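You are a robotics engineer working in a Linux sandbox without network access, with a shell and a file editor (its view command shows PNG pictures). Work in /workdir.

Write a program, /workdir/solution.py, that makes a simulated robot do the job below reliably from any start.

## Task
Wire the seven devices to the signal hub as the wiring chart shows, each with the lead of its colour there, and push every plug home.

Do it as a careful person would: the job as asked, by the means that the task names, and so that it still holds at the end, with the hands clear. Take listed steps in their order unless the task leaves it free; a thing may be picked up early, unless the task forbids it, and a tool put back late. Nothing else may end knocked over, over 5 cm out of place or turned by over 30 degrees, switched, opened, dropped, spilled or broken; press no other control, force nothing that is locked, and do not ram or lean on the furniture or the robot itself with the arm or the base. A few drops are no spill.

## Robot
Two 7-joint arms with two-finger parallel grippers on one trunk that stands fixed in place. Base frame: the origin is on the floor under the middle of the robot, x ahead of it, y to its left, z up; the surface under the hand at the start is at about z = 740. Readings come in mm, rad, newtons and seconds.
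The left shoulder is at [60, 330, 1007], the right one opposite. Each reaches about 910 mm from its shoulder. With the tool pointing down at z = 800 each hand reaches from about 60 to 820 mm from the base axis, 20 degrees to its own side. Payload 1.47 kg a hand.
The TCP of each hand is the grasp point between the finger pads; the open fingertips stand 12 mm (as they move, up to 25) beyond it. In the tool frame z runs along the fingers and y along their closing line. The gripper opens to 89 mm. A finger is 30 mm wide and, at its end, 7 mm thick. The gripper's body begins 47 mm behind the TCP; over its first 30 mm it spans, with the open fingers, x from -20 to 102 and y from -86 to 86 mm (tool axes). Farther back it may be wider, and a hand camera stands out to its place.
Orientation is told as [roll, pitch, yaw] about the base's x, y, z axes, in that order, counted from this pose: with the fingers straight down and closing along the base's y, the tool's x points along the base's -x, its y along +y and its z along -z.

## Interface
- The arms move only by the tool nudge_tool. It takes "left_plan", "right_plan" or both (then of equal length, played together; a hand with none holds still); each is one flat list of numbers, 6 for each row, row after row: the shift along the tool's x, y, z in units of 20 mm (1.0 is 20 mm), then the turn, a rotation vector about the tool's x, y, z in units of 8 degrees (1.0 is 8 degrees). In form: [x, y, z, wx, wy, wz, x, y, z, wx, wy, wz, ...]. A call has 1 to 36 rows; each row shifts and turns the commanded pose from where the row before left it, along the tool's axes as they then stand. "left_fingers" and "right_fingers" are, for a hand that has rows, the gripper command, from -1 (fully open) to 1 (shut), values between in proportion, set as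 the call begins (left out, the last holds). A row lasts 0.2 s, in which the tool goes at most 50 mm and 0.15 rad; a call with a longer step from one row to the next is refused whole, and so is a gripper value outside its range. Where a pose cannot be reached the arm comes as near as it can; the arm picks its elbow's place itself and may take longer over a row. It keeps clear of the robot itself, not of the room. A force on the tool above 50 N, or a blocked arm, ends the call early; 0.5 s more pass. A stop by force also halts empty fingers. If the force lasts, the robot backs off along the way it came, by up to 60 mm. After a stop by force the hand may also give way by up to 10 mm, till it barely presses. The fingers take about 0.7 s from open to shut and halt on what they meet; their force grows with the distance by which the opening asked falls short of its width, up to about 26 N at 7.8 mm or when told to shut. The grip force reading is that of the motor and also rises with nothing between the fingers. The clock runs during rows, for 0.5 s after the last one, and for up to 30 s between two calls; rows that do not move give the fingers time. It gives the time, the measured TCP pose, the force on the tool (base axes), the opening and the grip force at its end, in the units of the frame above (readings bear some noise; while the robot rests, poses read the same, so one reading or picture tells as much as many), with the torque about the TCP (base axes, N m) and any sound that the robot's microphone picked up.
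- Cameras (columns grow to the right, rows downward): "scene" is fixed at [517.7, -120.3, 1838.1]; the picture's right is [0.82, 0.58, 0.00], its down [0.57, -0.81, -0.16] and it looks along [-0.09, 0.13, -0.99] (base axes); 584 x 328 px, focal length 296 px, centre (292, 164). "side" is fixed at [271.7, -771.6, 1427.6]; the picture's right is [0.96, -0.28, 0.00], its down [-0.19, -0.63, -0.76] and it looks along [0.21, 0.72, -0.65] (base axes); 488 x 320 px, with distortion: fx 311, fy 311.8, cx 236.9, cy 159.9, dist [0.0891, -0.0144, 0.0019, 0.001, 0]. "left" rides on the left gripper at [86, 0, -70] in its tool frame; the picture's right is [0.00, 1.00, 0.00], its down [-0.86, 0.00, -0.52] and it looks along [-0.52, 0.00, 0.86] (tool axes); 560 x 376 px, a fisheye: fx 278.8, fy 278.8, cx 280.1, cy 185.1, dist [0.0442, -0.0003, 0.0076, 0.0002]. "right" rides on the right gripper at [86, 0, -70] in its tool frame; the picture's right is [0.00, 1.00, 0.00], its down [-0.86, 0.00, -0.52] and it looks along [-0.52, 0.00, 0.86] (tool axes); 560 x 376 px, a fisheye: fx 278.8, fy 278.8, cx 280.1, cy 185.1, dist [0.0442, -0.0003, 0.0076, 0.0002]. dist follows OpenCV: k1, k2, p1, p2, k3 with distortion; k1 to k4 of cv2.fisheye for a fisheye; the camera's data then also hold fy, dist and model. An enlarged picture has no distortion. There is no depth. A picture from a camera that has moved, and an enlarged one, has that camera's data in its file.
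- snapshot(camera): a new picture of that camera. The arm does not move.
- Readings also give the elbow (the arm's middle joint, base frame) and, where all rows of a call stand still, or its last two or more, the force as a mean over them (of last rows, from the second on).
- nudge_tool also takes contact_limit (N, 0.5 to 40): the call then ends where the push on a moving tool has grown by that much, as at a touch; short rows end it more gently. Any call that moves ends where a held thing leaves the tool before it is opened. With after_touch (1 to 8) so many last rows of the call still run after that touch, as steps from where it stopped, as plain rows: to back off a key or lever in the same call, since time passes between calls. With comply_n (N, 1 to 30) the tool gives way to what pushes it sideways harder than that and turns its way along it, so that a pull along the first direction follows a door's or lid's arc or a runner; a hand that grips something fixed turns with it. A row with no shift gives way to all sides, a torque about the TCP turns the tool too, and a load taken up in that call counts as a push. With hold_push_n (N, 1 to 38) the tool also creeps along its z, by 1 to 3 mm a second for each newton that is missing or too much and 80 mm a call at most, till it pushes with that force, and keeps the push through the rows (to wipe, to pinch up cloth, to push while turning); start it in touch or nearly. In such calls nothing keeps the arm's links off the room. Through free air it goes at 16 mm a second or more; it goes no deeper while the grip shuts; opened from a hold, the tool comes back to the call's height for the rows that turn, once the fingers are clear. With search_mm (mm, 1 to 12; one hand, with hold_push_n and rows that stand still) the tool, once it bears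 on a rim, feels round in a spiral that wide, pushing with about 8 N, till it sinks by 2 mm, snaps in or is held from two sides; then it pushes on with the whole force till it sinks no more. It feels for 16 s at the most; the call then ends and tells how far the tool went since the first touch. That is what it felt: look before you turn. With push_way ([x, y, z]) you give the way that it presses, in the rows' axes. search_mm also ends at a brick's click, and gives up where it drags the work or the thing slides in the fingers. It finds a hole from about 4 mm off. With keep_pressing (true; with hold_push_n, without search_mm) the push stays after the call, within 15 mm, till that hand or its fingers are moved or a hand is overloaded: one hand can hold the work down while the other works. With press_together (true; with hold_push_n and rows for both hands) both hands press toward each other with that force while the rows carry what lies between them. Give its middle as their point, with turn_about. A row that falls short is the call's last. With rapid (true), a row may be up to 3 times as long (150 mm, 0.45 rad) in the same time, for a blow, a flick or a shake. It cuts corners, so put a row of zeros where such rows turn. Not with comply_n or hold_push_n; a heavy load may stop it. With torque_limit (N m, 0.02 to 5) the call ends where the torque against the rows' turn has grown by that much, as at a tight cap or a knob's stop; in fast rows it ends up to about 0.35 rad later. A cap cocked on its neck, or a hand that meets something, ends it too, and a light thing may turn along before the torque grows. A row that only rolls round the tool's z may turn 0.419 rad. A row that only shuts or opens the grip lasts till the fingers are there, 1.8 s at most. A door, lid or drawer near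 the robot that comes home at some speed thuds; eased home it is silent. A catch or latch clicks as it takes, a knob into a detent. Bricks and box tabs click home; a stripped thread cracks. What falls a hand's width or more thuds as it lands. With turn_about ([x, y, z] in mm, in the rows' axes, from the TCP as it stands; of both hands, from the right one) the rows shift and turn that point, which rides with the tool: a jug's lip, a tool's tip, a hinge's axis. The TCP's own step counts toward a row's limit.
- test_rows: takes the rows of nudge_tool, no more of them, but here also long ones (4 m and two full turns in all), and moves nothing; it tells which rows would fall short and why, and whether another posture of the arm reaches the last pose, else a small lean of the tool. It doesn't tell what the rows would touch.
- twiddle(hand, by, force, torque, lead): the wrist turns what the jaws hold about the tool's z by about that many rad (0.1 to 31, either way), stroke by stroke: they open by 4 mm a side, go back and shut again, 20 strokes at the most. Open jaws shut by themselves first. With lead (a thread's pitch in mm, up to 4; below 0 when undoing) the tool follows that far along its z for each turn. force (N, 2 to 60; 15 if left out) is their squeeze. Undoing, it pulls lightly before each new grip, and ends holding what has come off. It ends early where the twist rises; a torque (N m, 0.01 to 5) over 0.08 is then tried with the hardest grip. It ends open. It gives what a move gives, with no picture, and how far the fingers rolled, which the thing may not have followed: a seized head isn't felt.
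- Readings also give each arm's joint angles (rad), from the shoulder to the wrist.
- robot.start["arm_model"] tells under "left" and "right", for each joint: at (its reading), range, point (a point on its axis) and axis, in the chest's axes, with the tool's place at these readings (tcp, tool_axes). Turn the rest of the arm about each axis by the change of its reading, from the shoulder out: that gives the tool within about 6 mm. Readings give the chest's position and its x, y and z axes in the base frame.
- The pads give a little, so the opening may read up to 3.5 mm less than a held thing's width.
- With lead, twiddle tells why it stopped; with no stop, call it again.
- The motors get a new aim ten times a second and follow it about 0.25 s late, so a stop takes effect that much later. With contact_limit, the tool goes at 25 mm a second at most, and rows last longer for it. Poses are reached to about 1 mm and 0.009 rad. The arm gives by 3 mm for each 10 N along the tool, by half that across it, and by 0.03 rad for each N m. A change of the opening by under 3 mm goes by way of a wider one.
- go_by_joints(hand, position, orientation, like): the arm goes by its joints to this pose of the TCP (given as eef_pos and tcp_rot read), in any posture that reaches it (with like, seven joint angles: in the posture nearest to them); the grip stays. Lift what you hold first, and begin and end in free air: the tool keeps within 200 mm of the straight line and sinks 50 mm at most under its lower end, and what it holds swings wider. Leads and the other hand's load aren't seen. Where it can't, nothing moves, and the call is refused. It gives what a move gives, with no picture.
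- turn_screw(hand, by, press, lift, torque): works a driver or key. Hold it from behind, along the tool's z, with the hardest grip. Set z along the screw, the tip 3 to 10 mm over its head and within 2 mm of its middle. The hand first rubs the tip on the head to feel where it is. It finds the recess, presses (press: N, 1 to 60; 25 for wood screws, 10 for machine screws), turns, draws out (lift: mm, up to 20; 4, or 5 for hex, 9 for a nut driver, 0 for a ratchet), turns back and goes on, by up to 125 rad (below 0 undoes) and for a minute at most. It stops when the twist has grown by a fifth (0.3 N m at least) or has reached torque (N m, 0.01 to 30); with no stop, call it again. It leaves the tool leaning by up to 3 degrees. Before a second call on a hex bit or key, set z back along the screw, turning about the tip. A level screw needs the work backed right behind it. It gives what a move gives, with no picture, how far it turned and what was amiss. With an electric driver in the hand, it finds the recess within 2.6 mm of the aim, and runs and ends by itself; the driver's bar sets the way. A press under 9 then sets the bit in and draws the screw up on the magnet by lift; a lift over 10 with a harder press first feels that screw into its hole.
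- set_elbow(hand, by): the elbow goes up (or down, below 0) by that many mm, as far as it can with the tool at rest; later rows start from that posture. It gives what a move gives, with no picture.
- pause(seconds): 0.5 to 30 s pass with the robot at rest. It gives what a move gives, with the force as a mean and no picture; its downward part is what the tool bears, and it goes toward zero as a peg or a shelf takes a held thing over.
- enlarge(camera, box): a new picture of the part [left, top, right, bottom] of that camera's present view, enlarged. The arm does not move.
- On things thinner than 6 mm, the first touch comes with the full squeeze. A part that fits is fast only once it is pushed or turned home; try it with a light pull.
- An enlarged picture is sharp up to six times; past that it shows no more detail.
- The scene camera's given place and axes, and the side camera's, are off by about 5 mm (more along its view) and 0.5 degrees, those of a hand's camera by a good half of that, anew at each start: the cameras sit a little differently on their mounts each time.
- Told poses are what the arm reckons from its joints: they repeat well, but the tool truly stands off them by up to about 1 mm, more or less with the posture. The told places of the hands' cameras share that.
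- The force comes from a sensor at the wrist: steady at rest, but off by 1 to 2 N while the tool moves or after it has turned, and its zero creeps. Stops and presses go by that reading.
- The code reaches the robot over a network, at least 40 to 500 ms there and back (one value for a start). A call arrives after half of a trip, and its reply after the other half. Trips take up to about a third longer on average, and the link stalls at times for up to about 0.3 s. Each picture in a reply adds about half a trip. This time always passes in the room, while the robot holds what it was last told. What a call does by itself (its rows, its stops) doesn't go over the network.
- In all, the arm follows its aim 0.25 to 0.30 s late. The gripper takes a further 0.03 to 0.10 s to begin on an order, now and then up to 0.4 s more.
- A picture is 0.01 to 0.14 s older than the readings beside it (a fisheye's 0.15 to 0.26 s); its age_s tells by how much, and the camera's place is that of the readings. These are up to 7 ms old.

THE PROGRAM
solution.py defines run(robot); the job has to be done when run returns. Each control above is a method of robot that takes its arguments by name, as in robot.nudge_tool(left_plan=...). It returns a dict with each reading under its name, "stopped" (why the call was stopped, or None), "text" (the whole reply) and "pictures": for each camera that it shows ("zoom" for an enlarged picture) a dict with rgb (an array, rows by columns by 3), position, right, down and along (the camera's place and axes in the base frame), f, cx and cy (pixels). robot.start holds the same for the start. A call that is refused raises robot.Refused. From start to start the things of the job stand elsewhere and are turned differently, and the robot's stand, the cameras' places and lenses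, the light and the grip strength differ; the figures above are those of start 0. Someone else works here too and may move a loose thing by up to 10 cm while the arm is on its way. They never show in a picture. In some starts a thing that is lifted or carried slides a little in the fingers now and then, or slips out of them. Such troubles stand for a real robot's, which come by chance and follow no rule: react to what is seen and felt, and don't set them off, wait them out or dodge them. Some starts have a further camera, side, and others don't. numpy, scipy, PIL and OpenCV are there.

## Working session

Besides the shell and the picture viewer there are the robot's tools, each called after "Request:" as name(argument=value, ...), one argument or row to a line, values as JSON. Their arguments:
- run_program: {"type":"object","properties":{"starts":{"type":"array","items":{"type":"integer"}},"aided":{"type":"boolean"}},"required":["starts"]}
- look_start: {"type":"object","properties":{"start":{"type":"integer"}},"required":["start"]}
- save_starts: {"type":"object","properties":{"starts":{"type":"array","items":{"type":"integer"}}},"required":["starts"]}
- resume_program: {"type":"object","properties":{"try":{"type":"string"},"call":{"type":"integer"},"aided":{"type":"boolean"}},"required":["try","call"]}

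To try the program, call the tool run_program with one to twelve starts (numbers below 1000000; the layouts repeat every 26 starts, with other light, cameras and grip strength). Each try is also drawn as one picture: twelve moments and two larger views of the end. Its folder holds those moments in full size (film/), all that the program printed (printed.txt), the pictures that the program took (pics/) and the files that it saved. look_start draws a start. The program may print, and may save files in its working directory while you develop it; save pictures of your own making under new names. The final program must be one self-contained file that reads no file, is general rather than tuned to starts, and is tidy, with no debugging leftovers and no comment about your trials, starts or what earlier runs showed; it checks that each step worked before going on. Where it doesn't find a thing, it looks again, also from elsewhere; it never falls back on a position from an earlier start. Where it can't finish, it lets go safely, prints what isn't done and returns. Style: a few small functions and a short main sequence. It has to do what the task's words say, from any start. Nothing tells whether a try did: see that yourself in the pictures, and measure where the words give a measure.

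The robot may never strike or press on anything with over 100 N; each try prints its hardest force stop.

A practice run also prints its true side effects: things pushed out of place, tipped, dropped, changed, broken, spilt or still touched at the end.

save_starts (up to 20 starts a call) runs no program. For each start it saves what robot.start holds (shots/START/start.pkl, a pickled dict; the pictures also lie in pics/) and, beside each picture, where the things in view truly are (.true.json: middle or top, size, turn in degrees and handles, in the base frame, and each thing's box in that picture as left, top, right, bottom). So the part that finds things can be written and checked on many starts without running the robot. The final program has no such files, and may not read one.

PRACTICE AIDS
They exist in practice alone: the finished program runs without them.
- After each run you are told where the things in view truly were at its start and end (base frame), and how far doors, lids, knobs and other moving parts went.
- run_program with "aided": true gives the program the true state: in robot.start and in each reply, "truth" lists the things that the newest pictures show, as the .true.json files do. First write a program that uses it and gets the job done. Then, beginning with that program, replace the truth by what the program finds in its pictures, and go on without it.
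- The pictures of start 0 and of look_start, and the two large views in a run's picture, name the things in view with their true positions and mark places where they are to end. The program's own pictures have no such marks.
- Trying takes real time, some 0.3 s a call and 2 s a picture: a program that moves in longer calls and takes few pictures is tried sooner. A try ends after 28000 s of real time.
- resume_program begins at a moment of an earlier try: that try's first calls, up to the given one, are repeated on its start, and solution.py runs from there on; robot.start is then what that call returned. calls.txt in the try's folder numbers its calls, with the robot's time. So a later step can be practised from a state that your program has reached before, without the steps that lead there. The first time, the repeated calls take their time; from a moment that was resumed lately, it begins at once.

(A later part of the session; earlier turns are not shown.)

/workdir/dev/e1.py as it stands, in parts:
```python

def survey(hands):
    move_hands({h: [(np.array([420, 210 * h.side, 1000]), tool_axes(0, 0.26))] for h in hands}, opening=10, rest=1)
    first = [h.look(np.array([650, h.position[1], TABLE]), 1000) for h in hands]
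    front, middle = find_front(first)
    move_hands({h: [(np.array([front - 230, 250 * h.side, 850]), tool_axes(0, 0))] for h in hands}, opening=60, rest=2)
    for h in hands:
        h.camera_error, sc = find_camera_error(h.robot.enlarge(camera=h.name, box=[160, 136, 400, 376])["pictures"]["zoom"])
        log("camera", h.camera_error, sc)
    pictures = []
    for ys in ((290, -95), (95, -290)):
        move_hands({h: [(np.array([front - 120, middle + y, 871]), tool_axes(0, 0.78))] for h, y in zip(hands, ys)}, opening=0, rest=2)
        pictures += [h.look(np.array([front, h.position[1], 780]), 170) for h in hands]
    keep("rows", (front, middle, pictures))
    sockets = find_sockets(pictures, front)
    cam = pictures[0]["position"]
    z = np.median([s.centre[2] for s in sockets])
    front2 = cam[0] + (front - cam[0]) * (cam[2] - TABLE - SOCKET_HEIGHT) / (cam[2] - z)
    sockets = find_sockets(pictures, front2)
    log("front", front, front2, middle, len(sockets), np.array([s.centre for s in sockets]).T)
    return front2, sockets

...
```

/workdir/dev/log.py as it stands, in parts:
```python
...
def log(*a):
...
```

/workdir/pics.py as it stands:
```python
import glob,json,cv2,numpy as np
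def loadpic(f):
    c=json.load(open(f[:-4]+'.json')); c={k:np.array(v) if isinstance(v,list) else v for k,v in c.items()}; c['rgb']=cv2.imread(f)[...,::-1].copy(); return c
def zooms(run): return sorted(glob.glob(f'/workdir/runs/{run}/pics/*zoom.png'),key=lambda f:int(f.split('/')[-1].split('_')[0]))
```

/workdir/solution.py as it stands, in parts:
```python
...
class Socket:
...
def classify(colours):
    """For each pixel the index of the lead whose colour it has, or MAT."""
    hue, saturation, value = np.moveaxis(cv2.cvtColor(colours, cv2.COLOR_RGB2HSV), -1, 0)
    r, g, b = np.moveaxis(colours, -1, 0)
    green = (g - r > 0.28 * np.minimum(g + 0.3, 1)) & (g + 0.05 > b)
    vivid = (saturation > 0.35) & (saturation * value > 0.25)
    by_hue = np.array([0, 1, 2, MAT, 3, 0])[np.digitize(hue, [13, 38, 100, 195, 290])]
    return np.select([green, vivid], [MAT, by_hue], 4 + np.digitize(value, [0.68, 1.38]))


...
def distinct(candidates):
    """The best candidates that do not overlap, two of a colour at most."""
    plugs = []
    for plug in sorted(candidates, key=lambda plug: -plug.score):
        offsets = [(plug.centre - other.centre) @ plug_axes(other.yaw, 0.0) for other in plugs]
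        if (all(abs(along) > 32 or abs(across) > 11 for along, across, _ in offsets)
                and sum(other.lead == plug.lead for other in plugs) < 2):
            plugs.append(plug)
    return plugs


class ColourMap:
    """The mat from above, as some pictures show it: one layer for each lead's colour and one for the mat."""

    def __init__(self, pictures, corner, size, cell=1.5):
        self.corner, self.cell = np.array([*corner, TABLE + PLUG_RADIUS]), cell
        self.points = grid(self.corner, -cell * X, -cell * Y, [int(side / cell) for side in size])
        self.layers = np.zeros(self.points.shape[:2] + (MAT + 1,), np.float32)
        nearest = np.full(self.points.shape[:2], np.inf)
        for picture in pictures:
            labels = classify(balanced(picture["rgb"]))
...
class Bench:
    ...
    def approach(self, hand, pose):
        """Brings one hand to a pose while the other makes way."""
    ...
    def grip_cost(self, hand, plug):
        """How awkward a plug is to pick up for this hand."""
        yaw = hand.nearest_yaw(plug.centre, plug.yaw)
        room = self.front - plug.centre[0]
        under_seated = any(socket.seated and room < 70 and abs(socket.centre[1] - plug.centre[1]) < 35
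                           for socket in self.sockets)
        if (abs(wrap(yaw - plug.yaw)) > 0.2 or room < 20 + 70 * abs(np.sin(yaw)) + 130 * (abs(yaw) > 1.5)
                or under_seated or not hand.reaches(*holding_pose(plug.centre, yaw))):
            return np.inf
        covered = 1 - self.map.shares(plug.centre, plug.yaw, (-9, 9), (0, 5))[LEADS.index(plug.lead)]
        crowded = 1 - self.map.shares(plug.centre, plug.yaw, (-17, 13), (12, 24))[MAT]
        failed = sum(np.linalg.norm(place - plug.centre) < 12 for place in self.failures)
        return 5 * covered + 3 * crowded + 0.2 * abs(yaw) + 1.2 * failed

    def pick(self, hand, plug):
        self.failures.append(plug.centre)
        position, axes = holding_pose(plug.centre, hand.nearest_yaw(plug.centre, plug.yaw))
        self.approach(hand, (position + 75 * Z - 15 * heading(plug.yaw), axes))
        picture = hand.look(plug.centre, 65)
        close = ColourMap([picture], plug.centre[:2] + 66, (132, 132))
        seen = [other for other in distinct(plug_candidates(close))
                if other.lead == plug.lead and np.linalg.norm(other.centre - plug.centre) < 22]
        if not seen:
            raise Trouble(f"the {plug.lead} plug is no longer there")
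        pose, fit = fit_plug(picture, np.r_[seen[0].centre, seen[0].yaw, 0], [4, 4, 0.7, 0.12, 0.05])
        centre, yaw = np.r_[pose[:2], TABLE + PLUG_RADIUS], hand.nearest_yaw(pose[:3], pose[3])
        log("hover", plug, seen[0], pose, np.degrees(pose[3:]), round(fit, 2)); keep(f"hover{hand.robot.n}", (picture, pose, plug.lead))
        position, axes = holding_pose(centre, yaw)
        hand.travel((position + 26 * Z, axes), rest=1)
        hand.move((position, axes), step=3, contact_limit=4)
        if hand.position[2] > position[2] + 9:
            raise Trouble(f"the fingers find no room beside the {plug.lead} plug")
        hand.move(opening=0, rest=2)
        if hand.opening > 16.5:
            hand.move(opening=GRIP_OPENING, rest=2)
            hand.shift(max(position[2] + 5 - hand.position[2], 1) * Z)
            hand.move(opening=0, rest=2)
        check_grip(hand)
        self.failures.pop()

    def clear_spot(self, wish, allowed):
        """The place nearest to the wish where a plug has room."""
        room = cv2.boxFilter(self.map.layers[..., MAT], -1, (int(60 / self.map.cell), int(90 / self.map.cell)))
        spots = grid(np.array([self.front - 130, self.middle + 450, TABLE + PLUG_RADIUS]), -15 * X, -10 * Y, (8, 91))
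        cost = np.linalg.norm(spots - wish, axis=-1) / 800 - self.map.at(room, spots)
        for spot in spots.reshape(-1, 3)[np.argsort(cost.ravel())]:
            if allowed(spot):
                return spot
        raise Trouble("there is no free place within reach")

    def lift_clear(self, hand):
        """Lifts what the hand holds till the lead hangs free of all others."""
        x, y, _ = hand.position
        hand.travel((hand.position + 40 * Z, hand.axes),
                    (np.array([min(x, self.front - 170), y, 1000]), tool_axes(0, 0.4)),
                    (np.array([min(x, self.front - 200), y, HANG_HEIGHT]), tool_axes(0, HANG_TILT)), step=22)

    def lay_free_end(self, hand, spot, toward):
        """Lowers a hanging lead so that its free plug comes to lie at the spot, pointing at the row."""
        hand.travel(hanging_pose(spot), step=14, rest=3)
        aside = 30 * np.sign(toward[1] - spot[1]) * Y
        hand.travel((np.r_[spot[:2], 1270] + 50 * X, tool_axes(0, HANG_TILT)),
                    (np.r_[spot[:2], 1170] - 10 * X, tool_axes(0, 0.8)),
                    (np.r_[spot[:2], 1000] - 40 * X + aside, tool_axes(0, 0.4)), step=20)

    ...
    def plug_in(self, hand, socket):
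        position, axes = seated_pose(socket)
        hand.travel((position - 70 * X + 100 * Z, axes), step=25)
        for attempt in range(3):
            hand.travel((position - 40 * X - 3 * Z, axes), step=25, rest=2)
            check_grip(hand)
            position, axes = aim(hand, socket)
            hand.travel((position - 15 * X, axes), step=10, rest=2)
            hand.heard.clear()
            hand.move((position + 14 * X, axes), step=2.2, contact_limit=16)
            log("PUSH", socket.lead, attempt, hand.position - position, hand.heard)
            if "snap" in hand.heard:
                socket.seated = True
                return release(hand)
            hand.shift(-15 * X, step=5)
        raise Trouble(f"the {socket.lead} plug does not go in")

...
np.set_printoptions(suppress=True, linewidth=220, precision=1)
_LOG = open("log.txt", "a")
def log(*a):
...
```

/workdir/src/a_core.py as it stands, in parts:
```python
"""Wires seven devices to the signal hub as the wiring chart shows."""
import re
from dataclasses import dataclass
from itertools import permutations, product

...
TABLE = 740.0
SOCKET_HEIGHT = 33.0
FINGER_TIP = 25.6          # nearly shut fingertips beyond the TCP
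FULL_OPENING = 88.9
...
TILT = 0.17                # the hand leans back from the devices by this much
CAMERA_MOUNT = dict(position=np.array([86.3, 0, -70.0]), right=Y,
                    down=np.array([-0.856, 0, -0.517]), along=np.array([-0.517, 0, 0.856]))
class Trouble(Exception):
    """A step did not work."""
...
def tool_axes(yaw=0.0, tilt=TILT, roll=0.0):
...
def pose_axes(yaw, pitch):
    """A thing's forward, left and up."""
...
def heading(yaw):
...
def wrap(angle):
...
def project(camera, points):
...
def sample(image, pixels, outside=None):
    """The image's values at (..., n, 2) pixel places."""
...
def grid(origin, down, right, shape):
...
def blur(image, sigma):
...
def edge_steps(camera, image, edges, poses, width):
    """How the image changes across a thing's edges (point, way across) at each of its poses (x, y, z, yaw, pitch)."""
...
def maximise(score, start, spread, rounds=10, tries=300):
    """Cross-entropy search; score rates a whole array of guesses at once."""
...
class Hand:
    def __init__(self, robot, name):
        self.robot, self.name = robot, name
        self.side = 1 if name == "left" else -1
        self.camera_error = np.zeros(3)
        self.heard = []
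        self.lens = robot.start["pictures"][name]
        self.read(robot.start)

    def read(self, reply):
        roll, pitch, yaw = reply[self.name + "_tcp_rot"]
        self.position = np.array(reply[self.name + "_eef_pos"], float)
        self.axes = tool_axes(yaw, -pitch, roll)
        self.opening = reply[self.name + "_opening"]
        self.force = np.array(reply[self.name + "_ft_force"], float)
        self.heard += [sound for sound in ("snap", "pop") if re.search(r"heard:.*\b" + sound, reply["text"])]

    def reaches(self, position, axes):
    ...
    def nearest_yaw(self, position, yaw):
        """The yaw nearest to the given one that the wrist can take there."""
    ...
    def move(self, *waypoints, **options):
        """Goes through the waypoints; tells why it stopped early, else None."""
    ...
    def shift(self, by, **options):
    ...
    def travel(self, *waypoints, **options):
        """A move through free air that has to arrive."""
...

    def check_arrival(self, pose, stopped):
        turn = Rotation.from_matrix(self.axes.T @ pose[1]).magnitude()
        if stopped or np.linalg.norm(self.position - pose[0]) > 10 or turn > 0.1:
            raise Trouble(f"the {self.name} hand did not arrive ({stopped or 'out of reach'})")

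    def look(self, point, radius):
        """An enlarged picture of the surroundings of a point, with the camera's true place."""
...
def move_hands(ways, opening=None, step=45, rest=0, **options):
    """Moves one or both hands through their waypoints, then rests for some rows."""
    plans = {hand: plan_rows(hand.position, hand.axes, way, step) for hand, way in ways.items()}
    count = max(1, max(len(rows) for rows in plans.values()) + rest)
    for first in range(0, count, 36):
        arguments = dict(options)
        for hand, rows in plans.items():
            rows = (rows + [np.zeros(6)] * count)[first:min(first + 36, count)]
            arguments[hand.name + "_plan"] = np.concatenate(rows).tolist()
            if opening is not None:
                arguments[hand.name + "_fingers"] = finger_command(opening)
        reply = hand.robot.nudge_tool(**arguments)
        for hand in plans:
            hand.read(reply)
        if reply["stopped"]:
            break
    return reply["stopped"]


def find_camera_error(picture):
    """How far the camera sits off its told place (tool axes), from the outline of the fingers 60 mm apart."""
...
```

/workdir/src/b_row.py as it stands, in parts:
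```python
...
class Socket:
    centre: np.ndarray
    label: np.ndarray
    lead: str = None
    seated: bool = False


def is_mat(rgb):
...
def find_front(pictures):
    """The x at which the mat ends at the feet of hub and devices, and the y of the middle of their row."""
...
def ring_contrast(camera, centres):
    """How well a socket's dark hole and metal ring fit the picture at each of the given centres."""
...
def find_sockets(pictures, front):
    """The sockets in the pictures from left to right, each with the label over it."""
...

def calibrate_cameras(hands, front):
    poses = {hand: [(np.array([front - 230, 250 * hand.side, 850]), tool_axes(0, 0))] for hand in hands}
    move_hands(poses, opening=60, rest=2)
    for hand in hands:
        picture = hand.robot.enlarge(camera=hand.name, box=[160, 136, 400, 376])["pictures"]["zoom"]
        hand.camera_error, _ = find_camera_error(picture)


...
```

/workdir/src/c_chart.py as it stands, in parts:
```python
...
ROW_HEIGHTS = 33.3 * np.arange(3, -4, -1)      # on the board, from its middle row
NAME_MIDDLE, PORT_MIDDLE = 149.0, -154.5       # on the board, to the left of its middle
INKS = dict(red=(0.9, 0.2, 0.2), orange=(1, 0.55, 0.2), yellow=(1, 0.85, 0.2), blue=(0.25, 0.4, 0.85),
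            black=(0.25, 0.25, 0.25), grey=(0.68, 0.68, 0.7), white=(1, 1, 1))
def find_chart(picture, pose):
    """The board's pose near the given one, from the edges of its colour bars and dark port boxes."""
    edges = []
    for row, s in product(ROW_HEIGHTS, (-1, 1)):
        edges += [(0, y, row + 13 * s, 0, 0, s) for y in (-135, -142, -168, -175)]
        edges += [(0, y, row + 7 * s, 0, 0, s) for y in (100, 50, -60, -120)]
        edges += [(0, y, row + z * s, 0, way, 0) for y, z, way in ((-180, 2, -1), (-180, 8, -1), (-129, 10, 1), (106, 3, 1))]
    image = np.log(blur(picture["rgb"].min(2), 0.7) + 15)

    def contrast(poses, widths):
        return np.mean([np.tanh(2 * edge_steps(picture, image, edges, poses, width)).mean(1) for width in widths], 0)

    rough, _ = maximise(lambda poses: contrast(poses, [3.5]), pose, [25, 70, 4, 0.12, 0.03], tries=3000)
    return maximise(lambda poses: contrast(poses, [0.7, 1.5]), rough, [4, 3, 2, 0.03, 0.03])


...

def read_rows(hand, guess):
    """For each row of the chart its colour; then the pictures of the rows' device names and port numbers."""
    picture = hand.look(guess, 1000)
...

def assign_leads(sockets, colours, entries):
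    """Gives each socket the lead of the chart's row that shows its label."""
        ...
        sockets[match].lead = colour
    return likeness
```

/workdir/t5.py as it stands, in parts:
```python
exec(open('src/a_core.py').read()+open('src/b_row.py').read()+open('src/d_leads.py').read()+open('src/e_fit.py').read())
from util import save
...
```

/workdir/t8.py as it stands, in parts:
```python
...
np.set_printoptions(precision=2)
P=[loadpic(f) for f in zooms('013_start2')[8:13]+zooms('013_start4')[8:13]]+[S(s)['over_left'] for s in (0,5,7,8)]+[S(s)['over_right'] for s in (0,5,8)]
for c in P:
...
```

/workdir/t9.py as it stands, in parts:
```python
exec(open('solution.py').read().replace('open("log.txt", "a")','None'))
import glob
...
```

```bash
cd /workdir && mkdir -p old && cp -r src old/src1 && python3 - <<'E'
s=open('src/a_core.py').read()
s=s.replace('''import re
from dataclasses''','''import re
from contextlib import suppress
from dataclasses''')
s=s.replace('''        self.heard = []
        self.lens''','''        self.other = None
        self.snaps = 0
        self.lens''')
s=s.replace('''        self.force = np.array(reply[self.name + "_ft_force"], float)
        self.heard += [sound for sound in ("snap", "pop") if re.search(r"heard:.*\\b" + sound, reply["text"])]
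''','''        self.snaps += bool(re.search(r"heard:.*\\bsnap", reply["text"]))
''')
s=s.replace("+ 0.66","+ 0.58")
s=s.replace('''    def check_arrival(self''','''    def approach(self, pose):
        """Goes to a pose while the other hand makes way."""
        parked = np.array([400, 450 * self.other.side, 1100]), tool_axes(0, 0)
        self.check_arrival(pose, move_hands({self: [pose], self.other: [parked]}, rest=2))

    def check_arrival(self''')
s=s.replace('''        reply = hand.robot.nudge_tool(**arguments)
''','''        try:
            reply = hand.robot.nudge_tool(**arguments)
        except hand.robot.Refused as refusal:
            raise Trouble(f"a move was refused ({refusal})") from refusal
''')
open('src/a_core.py','w').write(s)

s=open('src/b_row.py').read()
s=s.replace('''    seated: bool = False
''','''    seated: bool = False
    repairs: int = 0
''')
i=s.index("\n\n\n\ndef calibrate_cameras")
s=s[:i]+'''

def calibrate_cameras(hands, place):
    move_hands({hand: [(place * [1, hand.side, 1], tool_axes(0, 0))] for hand in hands}, opening=60, rest=2)
    for hand in hands:
        picture = hand.robot.enlarge(camera=hand.name, box=[160, 136, 400, 376])["pictures"]["zoom"]
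        hand.camera_error, _ = find_camera_error(picture)


def survey_row(hands, aside):
    """The sockets from left to right, seen from places that are shifted aside by the given length."""
    move_hands({hand: [(np.array([420 - abs(aside), 210 * hand.side + aside, 1000]), tool_axes(0, 0.26))] for hand in hands},
               opening=0, rest=1)
    front, middle = find_front([hand.look(np.array([650, hand.position[1], TABLE]), 1000) for hand in hands])
    calibrate_cameras(hands, np.array([front - 230, 250 + aside, 850]))
    pictures = []
    for places in ((290, -95), (95, -290)):
        move_hands({hand: [(np.array([front - 120, middle + aside + y, 871]), tool_axes(0, 0.78))]
                    for hand, y in zip(hands, places)}, opening=0, rest=2)
        pictures += [hand.look(np.array([front, hand.position[1], 780]), 170) for hand in hands]
    sockets = find_sockets(pictures, front)
    if not sockets:
        raise Trouble("no socket is in view")
    x, _, z = np.mean([picture["position"] for picture in pictures], 0)
    height = np.median([socket.centre[2] for socket in sockets])
    return find_sockets(pictures, x + (front - x) * (z - TABLE - SOCKET_HEIGHT) / (z - height))
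'''
open('src/b_row.py','w').write(s)

s=open('src/c_chart.py').read()
s=s.replace('''    rough, _ = maximise(lambda poses: contrast(poses, [3.5]), pose, [25, 70, 4, 0.12, 0.03], tries=3000)
    return maximise(lambda poses: contrast(poses, [0.7, 1.5]), rough, [4, 3, 2, 0.03, 0.03])
''','''    rough, _ = maximise(lambda poses: contrast(poses, [3.5]), pose, [25, 90, 4, 0.12, 0.02], tries=5000)
    pose, fit = maximise(lambda poses: contrast(poses, [0.7, 1.5]), rough, [4, 3, 2, 0.03, 0.02])
    if fit < 0.25:
        raise Trouble("the wiring chart is not in view")
    return pose
''')
i=s.index("def read_rows"); j=s.index("def assign_leads")
s=s[:i]+'''def read_chart(hand, row_middle, aside):
    """The colours of the chart's rows, and pictures of their device names followed by their port numbers."""
    hand.approach((np.r_[row_middle[:2] + [-120, aside], 1113], tool_axes(0, 0.8)))
    pose = np.r_[row_middle + [180, 0, 119], 0, -0.52]
    for radius in (1000, 270):
        picture = hand.look(pose[:3], radius)
        pose = find_chart(picture, pose)
    _, left, up = pose_axes(*pose[3:]).T

    def cells(middle, width, height, lift=0):
        corners = pose[:3] + (middle + width / 2) * left + (ROW_HEIGHTS[:, None] + lift + height / 2) * up
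        return np.array([sample(picture["rgb"], project(picture, grid(corner, -up / 4, -left / 4, (4 * height, 4 * width))))
                         for corner in corners])

    bars, paper = np.median(cells(65, 60, 6), (1, 2)), np.median(cells(65, 60, 4, lift=16.6), (1, 2))
    _, inks = linear_sum_assignment(np.linalg.norm((bars / paper)[:, None] - list(INKS.values()), axis=-1))
    return [list(INKS)[k] for k in inks], [*cells(NAME_MIDDLE, 82, 23).mean(-1), *-cells(PORT_MIDDLE, 30, 23).mean(-1)]


'''+s[j:]
s=s.replace('''    return likeness
''','''

def survey(hands):
    """The sockets with the lead that each is to get; looks again from elsewhere if something cannot be read."""
    for aside in (0, 25, -25, 45):
        try:
            sockets = survey_row(hands, aside)
            middle = np.mean([socket.centre for socket in sockets], 0)
            assign_leads(sockets, *read_chart(hands[int(middle[1] + 2 * aside < 0)], middle, 2 * aside))
            return sockets
        except Trouble as trouble:
            print("Looking again:", trouble)
    return []
''')
open('src/c_chart.py','w').write(s)
E
cat > src/d_leads.py <<'E'


# ---------------------------------------------------------------- the leads on the mat

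LEADS = list(INKS)
MAT = len(LEADS)
PLUG_RADIUS = 7.5


@dataclass
class Part:
    """A plug, or a stretch of cable, that lies on the mat."""
    lead: str
    centre: np.ndarray
    yaw: float
    score: float


def classify(rgb):
    """For each pixel the index of the lead whose colour it has, or MAT."""
    colours = blur(rgb, 0.6) / np.float32(np.median(np.r_[rgb[is_mat(rgb), 1], 100]))
    hue, saturation, value = np.moveaxis(cv2.cvtColor(colours, cv2.COLOR_RGB2HSV), -1, 0)
    r, g, b = np.moveaxis(colours, -1, 0)
    green = (g - r > 0.28 * np.minimum(g + 0.3, 1)) & (g + 0.05 > b)
    vivid = (saturation > 0.35) & (saturation * value > 0.25)
    by_hue = np.array([0, 1, 2, MAT, 3, 0])[np.digitize(hue, [13, 40, 100, 195, 290])]
    return np.select([green, vivid], [MAT, by_hue], 4 + np.digitize(value, [0.68, 1.38]))


def plug_pattern(strips):
    """Weights of the lead's own colour and of bare mat around the middle of a plug's body, as seen from above."""
    own = (strips(-9, 9, 0, 6) + 0.3 * strips(-20, -12, 0, 3) + 0.3 * strips(-36, -22, 0, 2) - strips(-10, 12, 11, 15)
           - 0.5 * strips(-32, -19, 7, 11) - 0.3 * strips(14, 30, 0, 5) - 0.3 * strips(36, 44, 0, 6))
    return own, -0.5 * strips(12, 20, 0, 5) - 0.2 * strips(22, 28, 0, 2.5)


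def cable_pattern(strips):
    """The same for a stretch of cable with room for the fingers on both sides."""
    return 0.5 * strips(-20, 20, 0, 1.6), 0.6 * strips(-24, 24, 6, 24)


def distinct(candidates):
    """The best candidates that do not overlap, two of a colour at most."""
    parts = []
    for part in sorted(candidates, key=lambda part: -part.score):
        offsets = [(part.centre - other.centre) @ pose_axes(other.yaw, 0.0) for other in parts]
        if (all(abs(along) > 32 or abs(across) > 11 for along, across, _ in offsets)
                and sum(other.lead == part.lead for other in parts) < 2):
            parts.append(part)
    return parts


class ColourMap:
    """The mat from above, as some pictures show it: one layer for each lead's colour and one for the mat."""
    CELL = 1.5

    def __init__(self, pictures, corner, size):
        self.corner = np.array([*corner, TABLE + PLUG_RADIUS])
        self.points = grid(self.corner, -self.CELL * X, -self.CELL * Y, [int(side / self.CELL) for side in size])
        self.layers = np.zeros((MAT + 1, *self.points.shape[:2]), np.float32)
        nearest = np.full(self.points.shape[:2], np.inf)
        for picture in pictures:
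            labels, pixels = classify(picture["rgb"]), project(picture, self.points)
            layers = np.array([sample((labels == k).astype(np.float32), pixels, 0) for k in range(MAT + 1)])
            distance = np.where(layers.sum(0) > 0.99, np.linalg.norm(self.points - picture["position"], axis=-1), np.inf)
            self.layers = np.where(distance < nearest, layers, self.layers)
            nearest = np.minimum(nearest, distance)

    def at(self, image, points):
        return sample(image, (self.corner - points)[..., 1::-1] / self.CELL, 0)

    def on_mat(self):
        outline = cv2.findNonZero((blur(self.layers[MAT], 2) > 0.9).astype(np.uint8))
        inside = np.zeros(self.points.shape[:2], np.uint8)
        return (inside if outline is None else cv2.fillConvexPoly(inside, cv2.convexHull(outline), 1)) > 0

    def find(self, pattern, leads):
        """All places where one of the leads fits the pattern."""
        reach = 30
        yaws = np.radians(np.arange(-180, 180, 7.5))[:, None]
        back, right = np.mgrid[-reach:reach + 1, -reach:reach + 1].reshape(2, -1) * self.CELL
        along, across = -back * np.cos(yaws) - right * np.sin(yaws), abs(back * np.sin(yaws) - right * np.cos(yaws))

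        def strips(start, end, inner, outer):
            inside = (along >= start) & (along <= end) & (across >= inner) & (across <= outer)
            return (inside / inside.sum(1, keepdims=True)).astype(np.float32).T

        own, mat = pattern(strips)
        padded = np.pad(self.layers, ((0, 0), (reach, reach), (reach, reach)), mode="edge")
        windows = np.lib.stride_tricks.sliding_window_view(padded, (2 * reach + 1,) * 2, (1, 2))
        on_mat, parts = self.on_mat(), []
        for lead in leads:
            index = LEADS.index(lead)
            solid = blur(self.layers[index], 2.7 if pattern is plug_pattern else 0.7) > 0.6
            rows, columns = np.nonzero(solid & on_mat)
            scores = (windows[index, rows, columns].reshape(-1, back.size) @ own
                      + windows[MAT, rows, columns].reshape(-1, back.size) @ mat)
            parts += [Part(lead, self.points[rows[k], columns[k]], yaws[scores[k].argmax(), 0], scores[k].max())
                      for k in np.flatnonzero(scores.max(1, initial=0) > 0.95)]
        return parts

    def clutter(self, plug):
        """Grows with what lies on a plug's body, or beside it where the fingers go."""
        def share(layer, along, across):
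            a, s = np.meshgrid(np.linspace(*along, 20), np.outer([1, -1], np.linspace(*across, 8)))
            points = plug.centre + a[..., None] * heading(plug.yaw) + s[..., None] * heading(plug.yaw + np.pi / 2)
            return self.at(self.layers[layer], points).mean()

        return 6 * (1 - share(LEADS.index(plug.lead), (-9, 9), (0, 5))) + 4 * (1 - share(MAT, (-17, 15), (12, 24)))
E
cat > src/e_fit.py <<'E'


# ---------------------------------------------------------------- a plug from close by

PLUG_TIP, PLUG_PIN = 30.4, 9.4                 # the tip from the middle of the body; the length that goes in
PLUG_IN_HAND = np.array([-1.3, 0.0, 22.4])     # that middle in the tool frame


def plug_edges():
    """Points on the edges of a plug seen from behind and above, and the way across each (forward, left, up)."""
    edges = []
    for s in (-1, 1):
        edges += [(a, 7.5 * s, 5, 0, s, 0) for a in np.linspace(-9, 10, 6)]
        edges += [(a, (7.07 + 0.17 * a) * s, 0, 0, s, 0) for a in np.linspace(-20, -16, 3)]
        edges += [(a, 4 * s, 1, 0, s, 0) for a in (28, 30)]
        edges += [(a, y * s, z, 0, 0, 1) for a in (-11, 11) for y, z in ((1, 7.5), (2.5, 7.5), (4, 7.5), (6.25, 6.25))]
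        edges += [(-11, y * s, z, 0, s * ny, nz) for y, z, ny, nz in ((7.5, 0, 1, 0), (7.5, -3, 1, 0), (6.25, -6.25, 0.7, -0.7))]
        for a, radius, turns in ((PLUG_TIP - PLUG_PIN, 7, (0.7, 0.9, 1.1, 1.3)), (PLUG_TIP, 4, (0.1, 0.3, 0.5, 0.7, 0.9, 1.1))):
            edges += [(a, s * radius * np.sin(t), radius * np.cos(t), 0, s * np.sin(t), np.cos(t)) for t in turns]
    return edges


def fit_plug(picture, pose, spread):
    """The pose (x, y, z, yaw, pitch) near the given one at which a plug's edges fit the picture, and how well."""
    image, edges = np.log(blur(picture["rgb"], 1.2) + 15), plug_edges()

    def contrast(poses, widths):
        steps = [np.tanh(3 * np.linalg.norm(edge_steps(picture, image, edges, poses, width), axis=-1)) for width in widths]
        return np.mean(steps, (0, 2)) - 0.004 * (((poses - pose) / spread) ** 2).sum(1)

    rough, _ = maximise(lambda poses: contrast(poses, (0.4, 1.2)), pose, spread, tries=1000, rounds=8)
    return maximise(lambda poses: contrast(poses, (0.2, 0.5)), rough, np.array(spread) / 4)


def look_closely(hand, part, pattern):
    """A close picture of a part, its colour map, and the part as found in it."""
    picture = hand.look(part.centre, 65)
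    colours = ColourMap([picture], part.centre[:2] + 66, (132, 132))
    leads = LEADS if pattern is plug_pattern else [part.lead]
    for seen in distinct([found for found in colours.find(pattern, leads) if np.linalg.norm(found.centre - part.centre) < 25]):
        if seen.lead == part.lead:
            return picture, colours, seen
    raise Trouble(f"the {part.lead} lead is not where it was seen")


def aim(hand, socket):
    """The hand's pose with the held plug level and its tip at the socket, and the camera's line of sight to that tip."""
    held = hand.position + hand.axes @ PLUG_IN_HAND
    picture = hand.look(held + 20 * X, 45)
    pose, _ = fit_plug(picture, np.r_[held, 0, 0], [3, 0.6, 1.5, 0.015, 0.12])
    mouth, _ = maximise(lambda centres: ring_contrast(picture, centres), socket.centre, [0.01, 2.5, 2.5])
    level = pose_axes(0.0, pose[4]).T
    tip = pose[:3] + pose_axes(*pose[3:]) @ (PLUG_TIP * X)
    sight = level @ (tip - picture["position"])
    return mouth + level @ (hand.position - tip), level @ hand.axes, sight / np.linalg.norm(sight)


def is_home(hand, socket):
    """Whether a picture shows a plug of the right colour pushed into the socket."""
    home = socket.centre - (PLUG_TIP - PLUG_PIN) * X
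    picture = hand.look(home - 10 * X, 55)
    pose, fit = fit_plug(picture, np.r_[home, 0, 0], [3, 1.5, 0.5, 0.02, 0.02])
    boot = project(picture, grid(pose[:3] - 13 * X + 2 * Y + 3 * Z, -X, -Y, (8, 5)))
    own = sample((classify(picture["rgb"]) == LEADS.index(socket.lead)).astype(np.float32), boot).mean()
    return fit > 0.4 and own > 0.4 and pose[0] > home[0] - 5
E
cat > src/f_work.py <<'E'


# ---------------------------------------------------------------- what a hand does with a lead

GRIP_OPENING = 26.0
PLUG_WIDTHS, CABLE_WIDTHS = (13.0, 18.5), (2.5, 7.5)
HANG_HEIGHT, HANG_TILT = 1320.0, 1.0           # held like this, a lead hangs clear of the mat


def holding_pose(centre, yaw=0.0):
    axes = tool_axes(yaw)
    return centre - axes @ PLUG_IN_HAND, axes


def seated_pose(socket):
    return holding_pose(socket.centre - (PLUG_TIP - PLUG_PIN) * X)


def hanging_pose(spot):
    return np.array([spot[0] + 60, spot[1], HANG_HEIGHT]), tool_axes(0, HANG_TILT)


def cable_pose(hand, stretch):
    yaw = hand.side * ((hand.side * stretch.yaw + 0.5) % np.pi - 0.5)
    return np.r_[stretch.centre[:2], TABLE + FINGER_TIP + 1], tool_axes(yaw, 0)


def hover(hand, position, axes):
    hand.approach((position + 75 * Z + 15 * axes[:, 0], axes))


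def check_grip(hand, widths=PLUG_WIDTHS):
    if not widths[0] < hand.opening < widths[1]:
        raise Trouble(f"the {hand.name} hand has no proper hold")


def grip(hand, position, axes, widths=PLUG_WIDTHS):
    """Feels its way down to a pose and shuts the fingers; grips higher if a cable has come between them too."""
    hand.travel((position + 26 * Z, axes), rest=1)
    hand.move((position, axes), step=3, contact_limit=4)
    if hand.position[2] > position[2] + 8:
        raise Trouble("the fingers find no room")
    hand.move(opening=0, rest=2)
    if hand.opening > widths[1]:
        hand.move(opening=GRIP_OPENING, rest=2)
        hand.shift(max(position[2] + 5 - hand.position[2], 1) * Z)
        hand.move(opening=0, rest=2)
    if not widths[0] < hand.opening < widths[1]:
        release(hand)
        raise Trouble("the fingers found nothing fit to hold")


def release(hand):
    hand.move(opening=GRIP_OPENING, rest=2)
    hand.shift(90 * Z - 15 * X, step=25)


def pick_plug(hand, plug):
    hover(hand, *holding_pose(plug.centre, hand.nearest_yaw(plug.centre, plug.yaw)))
    picture, colours, seen = look_closely(hand, plug, plug_pattern)
    pose, _ = fit_plug(picture, np.r_[seen.centre, seen.yaw, 0], [4, 4, 0.7, 0.12, 0.05])
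    seen.centre, seen.yaw = np.r_[pose[:2], TABLE + PLUG_RADIUS], pose[3]
    if colours.clutter(seen) > 2:
        raise Trouble(f"something lies on the {plug.lead} plug")
    grip(hand, *holding_pose(seen.centre, hand.nearest_yaw(seen.centre, seen.yaw)))


def pick_cable(hand, stretch):
    hover(hand, *cable_pose(hand, stretch))
    _, _, seen = look_closely(hand, stretch, cable_pattern)
    grip(hand, *cable_pose(hand, seen), CABLE_WIDTHS)


def unplug(hand, socket):
    hover(hand, *seated_pose(socket))
    socket.seated = False
    grip(hand, *seated_pose(socket))
    hand.shift(-35 * X, step=5)
    check_grip(hand)


def lift_clear(hand, front):
    """Lifts what the hand holds till the lead hangs free of all others."""
    x, y, _ = hand.position
    hand.travel((hand.position + 40 * Z, hand.axes),
                (np.array([min(x, front - 170), y, 1000]), tool_axes(0, 0.4)),
                (np.array([min(x, front - 200), y, HANG_HEIGHT]), tool_axes(0, HANG_TILT)), step=22)


def lay_free_end(hand, spot, toward):
    """Lowers a hanging lead so that its free plug comes to lie at the spot, pointing at the row."""
    hand.travel(hanging_pose(spot), step=14, rest=3)
    aside = 30 * np.sign(toward - spot[1]) * Y
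    hand.travel((np.r_[spot[:2], 1270] + 50 * X, tool_axes(0, HANG_TILT)),
                (np.r_[spot[:2], 1170] - 10 * X, tool_axes(0, 0.8)),
                (np.r_[spot[:2], 1000] - 40 * X + aside, tool_axes(0, 0.4)), step=20)


def put_down(hand, spot):
    position, axes = holding_pose(spot)
    hand.travel((position + 100 * Z, axes), (position + 22 * Z, axes), step=25)
    hand.move((position + Z, axes), step=3, contact_limit=3)
    release(hand)


def plug_in(hand, socket):
    """Feels along the line of sight till the tip meets the socket, then pushes till the plug snaps home."""
    position, axes = seated_pose(socket)
    hand.travel((position - 70 * X + 100 * Z, axes), step=25)
    for attempt in range(3):
        hand.travel((position - 40 * X - 3 * Z, axes), step=25, rest=2)
        check_grip(hand)
        mouth, axes, sight = aim(hand, socket)
        hand.travel((mouth - 10 * sight, axes), step=10, rest=2)
        snaps = hand.snaps
        hand.move((mouth + 8 * sight, axes), step=1.6, contact_limit=3)
        if attempt:
            hand.move(rest=2, hold_push_n=16, search_mm=5, push_way=(hand.axes.T @ X).tolist())
        else:
            hand.shift(20 * X, step=2.2, contact_limit=13)
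        if hand.snaps > snaps or hand.opening < PLUG_WIDTHS[0]:
            socket.seated = True
            return release(hand)
        hand.shift(-20 * X, step=5)
        position = mouth + PLUG_PIN * X
    raise Trouble(f"the {socket.lead} plug does not go in")


# ---------------------------------------------------------------- what to do next

class Bench:
    def __init__(self, hands, sockets):
        self.hands, self.sockets = hands, sockets
        self.front, self.middle, _ = np.mean([sockets[0].centre, sockets[-1].centre], 0)
        self.map, self.plugs, self.failures = None, [], []

    def ends(self, lead, seated=None):
        return [socket for socket in self.sockets if socket.lead == lead and seated in (None, socket.seated)]

    def hand_for(self, socket):
        return self.hands[int(socket.centre[1] < 0)]

    def look_at_mat(self):
        """Maps the mat and finds the loose plugs; after a failed grip it looks from a little aside."""
        aside = 30 * ((len(self.failures) + 1) % 3 - 1)
        move_hands({hand: [(np.array([self.front - 200, self.middle + aside + 235 * hand.side, 1070]), tool_axes(0, 0))]
                    for hand in self.hands}, opening=GRIP_OPENING, rest=1)
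        views = [[hand.look(np.array([self.front - 185, hand.position[1] + y, TABLE]), 190) for y in (-140, 140)]
                 for hand in self.hands]
        area = (self.front - 12, self.middle + 600), (360, 1200)
        loose = [lead for lead in LEADS if self.ends(lead, False)]
        found = [plug for pictures in views for plug in ColourMap(pictures, *area).find(plug_pattern, loose)]
        self.plugs = distinct([plug for plug in found if plug.centre[0] < self.front - 22])
        self.map = ColourMap(sum(views, []), *area)

    def clear_spot(self, wish, allowed):
        """An allowed place near the wished one with few leads around it."""
        spots = grid(np.array([self.front - 130, self.middle + 480, TABLE + PLUG_RADIUS]), -15 * X, -10 * Y, (7, 97))
        cost = np.linalg.norm(spots[..., :2] - wish, axis=-1) / 2000 - self.map.at(blur(self.map.layers[MAT], 20), spots)
        for spot in spots.reshape(-1, 3)[np.argsort(cost.ravel())]:
            if allowed(spot):
                return spot
        raise Trouble("there is no free place within reach")

    def has_failed(self, part):
        return any(lead == part.lead and np.linalg.norm(place - part.centre) < 15 for lead, place in self.failures)

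    def grip_cost(self, hand, plug):
        """How awkward a plug is to pick up for this hand."""
        yaw = hand.nearest_yaw(plug.centre, plug.yaw)
        room = self.front - plug.centre[0]
        under_seated = any(socket.seated and room < 70 and abs(socket.centre[1] - plug.centre[1]) < 35
                           for socket in self.sockets)
        if (abs(wrap(yaw - plug.yaw)) > 0.25 or room < 20 + 70 * abs(np.sin(yaw)) + 130 * (abs(yaw) > 1.5)
                or under_seated or self.has_failed(plug) or not hand.reaches(*holding_pose(plug.centre, yaw))):
            return np.inf
        return self.map.clutter(plug) + 0.2 * abs(yaw)

    def burdens(self, leads):
        """For each lead, the least chance that wired leads bury the plugs of later ones if it is wired next."""
        def cover(lead, plug):
            first, second = (socket.centre[1] for socket in self.ends(lead))
            legs = abs(first - second) / 2 * np.interp(self.front - plug.centre[0], [60, 230], [1, 0])
            return np.exp(-((abs(plug.centre[1] - (first + second) / 2) - legs) / 45) ** 2)

        covers = {lead: [{other: cover(other, plug) for other in leads} for plug in self.plugs if plug.lead == lead]
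                  for lead in leads}

        def risk(order):
            return sum(prod(min(1, 0.2 + sum(by[other] for other in order[:k])) for by in covers[lead])
                       for k, lead in enumerate(order))

        return {lead: min(risk(order) for order in permutations(leads) if order[0] == lead) for lead in leads}

    def sockets_for(self, hand, lead):
        """The lead's free sockets within the hand's reach, the one in the hub first."""
        return sorted((socket for socket in self.ends(lead, False) if hand.reaches(*seated_pose(socket))),
                      key=lambda socket: abs(socket.centre[1] - self.middle))

    def wire_one_end(self):
        """Plugs in one more plug, or brings a lead to lie so that this can be done."""
        self.look_at_mat()
        loose = [lead for lead in LEADS if self.ends(lead, False)]
        leads = [lead for lead in loose if self.ends(lead, True)] or loose
        burdens = self.burdens(leads)
        choices = [(cost + 2 * burdens[plug.lead] + (not self.sockets_for(hand, plug.lead)) - hand.side * plug.centre[1] / 2000,
                    hand, plug) for plug, hand in product(self.plugs, self.hands)
                   if plug.lead in leads and (cost := self.grip_cost(hand, plug)) < 2]
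        if choices:
            _, hand, plug = min(choices, key=lambda choice: choice[0])
            self.pick(pick_plug, hand, plug)
            self.deliver(hand, plug.lead)
        elif seated := self.ends(leads[0], True):
            unplug(self.hand_for(seated[0]), seated[0])
            self.deliver(self.hand_for(seated[0]), leads[0])
        else:
            self.shake_out(leads)

    def pick(self, way, hand, part):
        self.failures.append((part.lead, part.centre))
        way(hand, part)
        self.failures = [failure for failure in self.failures if failure[0] != part.lead]

    def deliver(self, hand, lead):
        """Takes a held plug to a socket, or toward the other hand. A loose lead's other plug is laid ready first."""
        socket = next(iter(self.sockets_for(hand, lead)), None)
        others = [end for end in self.ends(lead, False) if end is not socket]
        if self.ends(lead, True):
            hand.travel((np.r_[min(hand.position[0], self.front - 110), hand.position[1], 900], hand.axes), step=25)
        else:
            lift_clear(hand, self.front)
            spot = self.clear_spot([self.front - 180, others[0].centre[1]], lambda spot: (
                hand.reaches(*hanging_pose(spot)) and (not socket or 60 < abs(spot[1] - socket.centre[1]) < 230)))
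            lay_free_end(hand, spot, socket.centre[1] if socket else hand.side * 1000)
        if socket:
            plug_in(hand, socket)
        else:
            put_down(hand, self.clear_spot([self.front - 130, hand.position[1]], lambda spot: (
                all(h.reaches(*holding_pose(spot)) for h in self.hands) and abs(spot[1] - hand.position[1]) > 30)))

    def shake_out(self, leads):
        """Draws a lead whose plugs cannot be gripped out by its cable and lays it down on top of the others."""
        choices = [(-stretch.score + (stretch.centre[0] - hand.side * stretch.centre[1]) / 4000, hand, stretch)
                   for stretch, hand in product(self.map.find(cable_pattern, leads), self.hands)
                   if stretch.centre[0] < self.front - 110 and not self.has_failed(stretch)
                   and hand.reaches(*cable_pose(hand, stretch))]
        if not choices:
            self.failures = self.failures[len(self.failures) % 3 == 0:][:len(self.failures) % 3 + 1]
            raise Trouble("no loose lead can be picked up")
        _, hand, stretch = min(choices, key=lambda choice: choice[0])
        self.pick(pick_cable, hand, stretch)
        lift_clear(hand, self.front)
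        wish = np.mean([socket.centre[1] for socket in self.ends(stretch.lead)])
        spot = self.clear_spot([self.front - 130, wish], lambda spot: hand.reaches(*hanging_pose(spot)))
        lay_free_end(hand, spot, hand.side * 1000)
        put_down(hand, np.array([self.front - 290, hand.position[1] + 30 * hand.side, spot[2]]))

    def let_go(self):
        """Lays down whatever a hand still holds and takes the hands off the mat."""
        for hand in self.hands:
            if CABLE_WIDTHS[0] < hand.opening < PLUG_WIDTHS[1]:
                with suppress(Trouble):
                    hand.travel((np.r_[min(hand.position[0], self.front - 110), hand.position[1], 900], tool_axes()), step=25)
                    put_down(hand, self.clear_spot(hand.position[:2], lambda spot: hand.reaches(*holding_pose(spot))))
            if hand.position[2] < 830:
                release(hand)

    def find_faulty(self):
        """Looks at every socket; returns one whose plug is not home, if there is any."""
        for places in ((290, -95), (95, -290)):
            move_hands({hand: [(np.array([self.front - 60, self.middle + y, 940]), tool_axes(0, 0.3))]
                        for hand, y in zip(self.hands, places)}, opening=GRIP_OPENING, rest=2)
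            for socket, hand in product(self.sockets, self.hands):
                if abs(socket.centre[1] - hand.position[1]) < 105 and socket.repairs < 2 and not is_home(hand, socket):
                    return socket
        return None

    def repair(self, socket):
        socket.repairs += 1
        unplug(self.hand_for(socket), socket)
        self.let_go()
E
cat > src/g_main.py <<'E'


# ---------------------------------------------------------------- the job

MOST_STEPS = 45


def wire_all(bench):
    for _ in range(MOST_STEPS):
        try:
            if not all(socket.seated for socket in bench.sockets):
                bench.wire_one_end()
            elif faulty := bench.find_faulty():
                bench.repair(faulty)
            else:
                return
        except Trouble as trouble:
            print("Trying again:", trouble)
            bench.let_go()


def run(robot):
    left, right = hands = Hand(robot, "left"), Hand(robot, "right")
    left.other, right.other = right, left
    sockets = survey(hands)
    if sockets:
        wire_all(Bench(hands, sockets))
    move_hands({hand: [(np.array([400, 300 * hand.side, 1080]), tool_axes(0, 0))] for hand in hands}, opening=FULL_OPENING)
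    undone = sorted({socket.lead for socket in sockets if not socket.seated}) if sockets else LEADS
    print("Not wired: " + ", ".join(undone) if undone else "All seven leads are wired.")
E
sed -i 's/^from itertools import permutations, product/from itertools import permutations, product\nfrom math import prod/' src/a_core.py
cat > build.sh <<'E'
#!/bin/bash
# ./build.sh            -> dev build with logging;  ./build.sh final -> clean;  ./build.sh dev/x.py -> dev build with that run()
cd /workdir
cat src/[a-g]_*.py > solution.py
if [ "$1" != final ]; then cat dev/log.py $1 >> solution.py; fi
python3 -c "exec(open('solution.py').read().replace('open(\"log.txt\", \"a\")','None'))"
E
python3 --version; python3 -m pyflakes --version
```

```text
Python 3.13.15
python3.13: No module named pyflakes
```

```bash
cd /workdir && python3 - <<'E'
s=open('src/f_work.py').read()
s=s.replace('''        self.map, self.plugs, self.failures = None, [], []
''','''        self.map, self.plugs = None, []
        self.failures, self.setbacks = [], 0
''')
s=s.replace('''after a failed grip it looks from a little aside."""
        aside = 30 * ((len(self.failures) + 1) % 3 - 1)''','''after a setback it looks from another place."""
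        aside = (0, 30, -30)[self.setbacks % 3]''')
s=s.replace("self.failures = self.failures[len(self.failures) % 3 == 0:][:len(self.failures) % 3 + 1]","self.failures = []")
open('src/f_work.py','w').write(s)
s=open('src/g_main.py').read()
s=s.replace('''            bench.let_go()
''','''            bench.setbacks += 1
            bench.let_go()
''')
open('src/g_main.py','w').write(s)
E
cat > dev/log.py <<'E'


# ---------------------------------------------------------------- dev hooks
import pickle, time, traceback
np.set_printoptions(suppress=True, linewidth=220, precision=1)
_LOG = open("log.txt", "a")
_R = [None]
def log(*a):
    print(*a, file=_LOG, flush=True)
def keep(name, thing):
    pickle.dump(thing, open(f"{name}{_R[0].n}.pkl", "wb"))
class Logged:
    def __init__(s, robot):
        s.robot = robot; s.start = dict(robot.start); lens = dict(f=278.8, cx=280.1, cy=185.1, rgb=np.zeros((376, 560, 3), np.uint8)); s.start["pictures"] = {"left": lens, "right": lens, **(robot.start.get("pictures") or {})}; s.Refused = robot.Refused; s.n = 0; s.last = robot.start; _R[0] = s
    def __getattr__(s, name):
        def call(**k):
            r = getattr(s.robot, name)(**k); s.n += 1
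            if name in ("enlarge", "snapshot"):
                log(f"   #{s.n} {name} {k}", [l for l in r["text"].split("\n") if "heard" in l] or "")
                return r
            s.last = r
            extra = [l for l in r["text"].split("\n") if not l.startswith(("left_", "right_", "chest", "t:", "left joints", "right joints", "stopped")) and l.strip()]
            opts = {a: (round(b, 2) if isinstance(b, float) else b) for a, b in k.items() if not a.endswith("_plan") and a != "push_way"}
            for h in ("left", "right"):
                if (h + "_plan" in k or k.get("hand") == h or name == "pause") and h + "_eef_pos" in r:
                    log(f"   #{s.n} t{r['t']:.0f} {h[0]} rows{len(k.get(h+'_plan', []))//6} {opts} at {r[h+'_eef_pos']} {r[h+'_tcp_rot']} F{r[h+'_ft_force']} op{r[h+'_opening']} {r['stopped'] or ''} {extra or ''}")
            return r
        return call
def _hook(owner, name, before=None, after=None):
    f = owner[name] if isinstance(owner, dict) else getattr(owner, name)
    def g(*a, **k):
        if _R[0] is None: return f(*a, **k)
        if before: before(*a, **k)
        r = f(*a, **k)
        if after: after(r, *a, **k)
        return r
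    owner.__setitem__(name, g) if isinstance(owner, dict) else setattr(owner, name, g)
_G = globals(); _step = [0]
def _t(self, m): Exception.__init__(self, m); _R[0] and log("TROUBLE", m)
Trouble.__init__ = _t
def _state(b):
    log("STEP", _step[0], "call", _R[0].n); _step[0] += 1
    keep("state", ([(s.centre.tolist(), s.lead, s.seated) for s in b.sockets], [h.camera_error.tolist() for h in b.hands]))
_hook(Bench, "wire_one_end", _state); _hook(Bench, "find_faulty", _state)
def _map(r, b):
    log("PLUGS", [(p.lead[:3], p.centre[:2].round().tolist(), round(np.degrees(p.yaw)), round(float(p.score), 2), round(float(b.map.clutter(p)), 1)) for p in b.plugs])
    keep("map", (b.map.layers.argmax(0).astype(np.uint8), b.map.corner, [vars(p) for p in b.plugs]))
_hook(Bench, "look_at_mat", None, _map)
_hook(Bench, "burdens", None, lambda r, *a: len(r) > 1 and log("BURDENS", {k: round(float(v), 2) for k, v in r.items()}))
def _fit(r, picture, pose, spread):
    kind = {4: "hover", 0.6: "aim", 1.5: "home"}[spread[1]]
    log(kind, r[0][:3] - (pose[:3] if kind != "hover" else 0), np.degrees(r[0][3:]), round(r[1], 2)); keep(kind, (picture, r[0], pose))
_hook(_G, "fit_plug", None, _fit)
_hook(_G, "look_closely", None, lambda r, h, p, pat: log("close", round(float(r[2].score), 2), round(float(r[1].clutter(r[2])), 1)))
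for _n in ("pick_plug", "pick_cable"):
    _hook(_G, _n, lambda h, p, _n=_n: log(_n.upper(), h.name[0], p.lead, p.centre[:2].round(), round(np.degrees(p.yaw))), lambda r, h, p: log("GOT", h.opening))
_hook(_G, "unplug", lambda h, s: log("UNPLUG", h.name[0], s.lead, s.centre[1].round()))
_hook(_G, "lay_free_end", lambda h, spot, t: log("LAND", spot[:2].round()))
_hook(_G, "put_down", lambda h, spot: log("DOWN", spot[:2].round()))
_hook(_G, "plug_in", None, lambda r, h, s: log("IN", s.centre[1].round()))
_hook(_G, "is_home", None, lambda r, h, s: log("HOME", s.lead, bool(r)))
_hook(_G, "find_chart", None, lambda r, p, g: (log("CHART", r[:3], np.degrees(r[3:])), keep("chart", (p, r))))
_hook(_G, "assign_leads", lambda so, c, e: keep("labels", ([s.label for s in so], c, e)), lambda r, so, c, e: log("SOCKETS", [s.lead[:3] for s in so], np.array([s.centre for s in so]).T))
_run = run
def run(robot):
    try:
        _run(Logged(robot))
    except Exception:
        log(traceback.format_exc()); print(traceback.format_exc()[-600:])
def resumed(robot, state):
    robot = Logged(robot)
    left, right = hands = Hand(robot, "left"), Hand(robot, "right")
    left.other, right.other = right, left
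    for h, e in zip(hands, state[1]): h.camera_error = np.array(e)
    return hands, Bench(hands, [Socket(np.array(c), None, l, s) for c, l, s in state[0]])
E
cat > dev/survey.py <<'E'

def run(robot):
    robot = Logged(robot)
    left, right = hands = Hand(robot, "left"), Hand(robot, "right")
    left.other, right.other = right, left
    sockets = survey(hands)
    print([s.lead[:3] for s in sockets])
    b = Bench(hands, sockets); b.look_at_mat(); print(len(b.plugs)); b.burdens(LEADS)
E
cat > lg.sh <<'E'
#!/bin/bash
grep -E "^(STEP|PICK|GOT|UNPLUG|DOWN|IN |close|hover|aim|home|HOME|LAND|TROUBLE|NOTE)|heard: (pop|thud)|left the|File|Error" runs/$1/log.txt | sed -E 's/^ +#([0-9]+) .*(heard: [a-z, ]*).*/#\1 \2/; s/  +/ /g; s/\[ /[/g; s/\. / /g; s/\.\]/]/g; s/ \]/]/g; s/PICK_PLUG //' | cut -c1-${2:-150} | tr '\n' '|' | sed 's/|STEP/\n/g; s/ call /#/g'; echo
E
./build.sh dev/survey.py && python3 - <<'E'
import pickle,glob,time
exec(open('solution.py').read().replace('open("log.txt", "a")','None'))
from pics import *
z=zooms('013_start2'); print(len(z))
P=[loadpic(f) for f in z[8:12]]
t=time.time()
area=(733-12,71+600),(360,1200)
found=[p for pics in (P[:2],P[2:]) for p in ColourMap(pics,*area).find(plug_pattern,LEADS)]
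m=ColourMap(P,*area)
for p in distinct(found): print(p.lead,p.centre.round(),round(np.degrees(p.yaw)),round(p.score,2),round(m.clutter(p),2))
print(time.time()-t); t=time.time()
c=m.find(cable_pattern,LEADS); print(len(c),time.time()-t,{l:(sum(q.lead==l for q in c),max([round(float(q.score),2) for q in c if q.lead==l],default=0)) for l in LEADS})
E
```

```text
112
blue [ 602. -134.  748.] -15 1.6 0.0
black [666. 182. 748.] 7 1.57 0.0
yellow [662.  88. 748.] -15 1.57 0.04
yellow [650.  35. 748.] -15 1.56 0.66
blue [ 584. -187.  748.] -22 1.56 0.29
black [662. 236. 748.] 7 1.56 0.01
orange [660. 328. 748.] -22 1.53 0.04
orange [642. 280. 748.] -15 1.52 0.02
red [ 678. -218.  748.] -15 1.52 0.04
red [ 667. -271.  748.] -15 1.49 0.0
white [646. 449. 748.] 22 1.38 0.2
grey [642. -28. 748.] 7 1.36 0.01
grey [642. -84. 748.] -7 1.34 0.04
white [672. 400. 748.] 22 1.34 0.19
0.7801938056945801
3596 0.13668608665466309 {'red': (437, 1.08), 'orange': (459, 1.09), 'yellow': (884, 1.1), 'blue': (466, 1.1), 'black': (533, 1.09), 'grey': (744, 1.1), 'white': (73, 0.99)}
```

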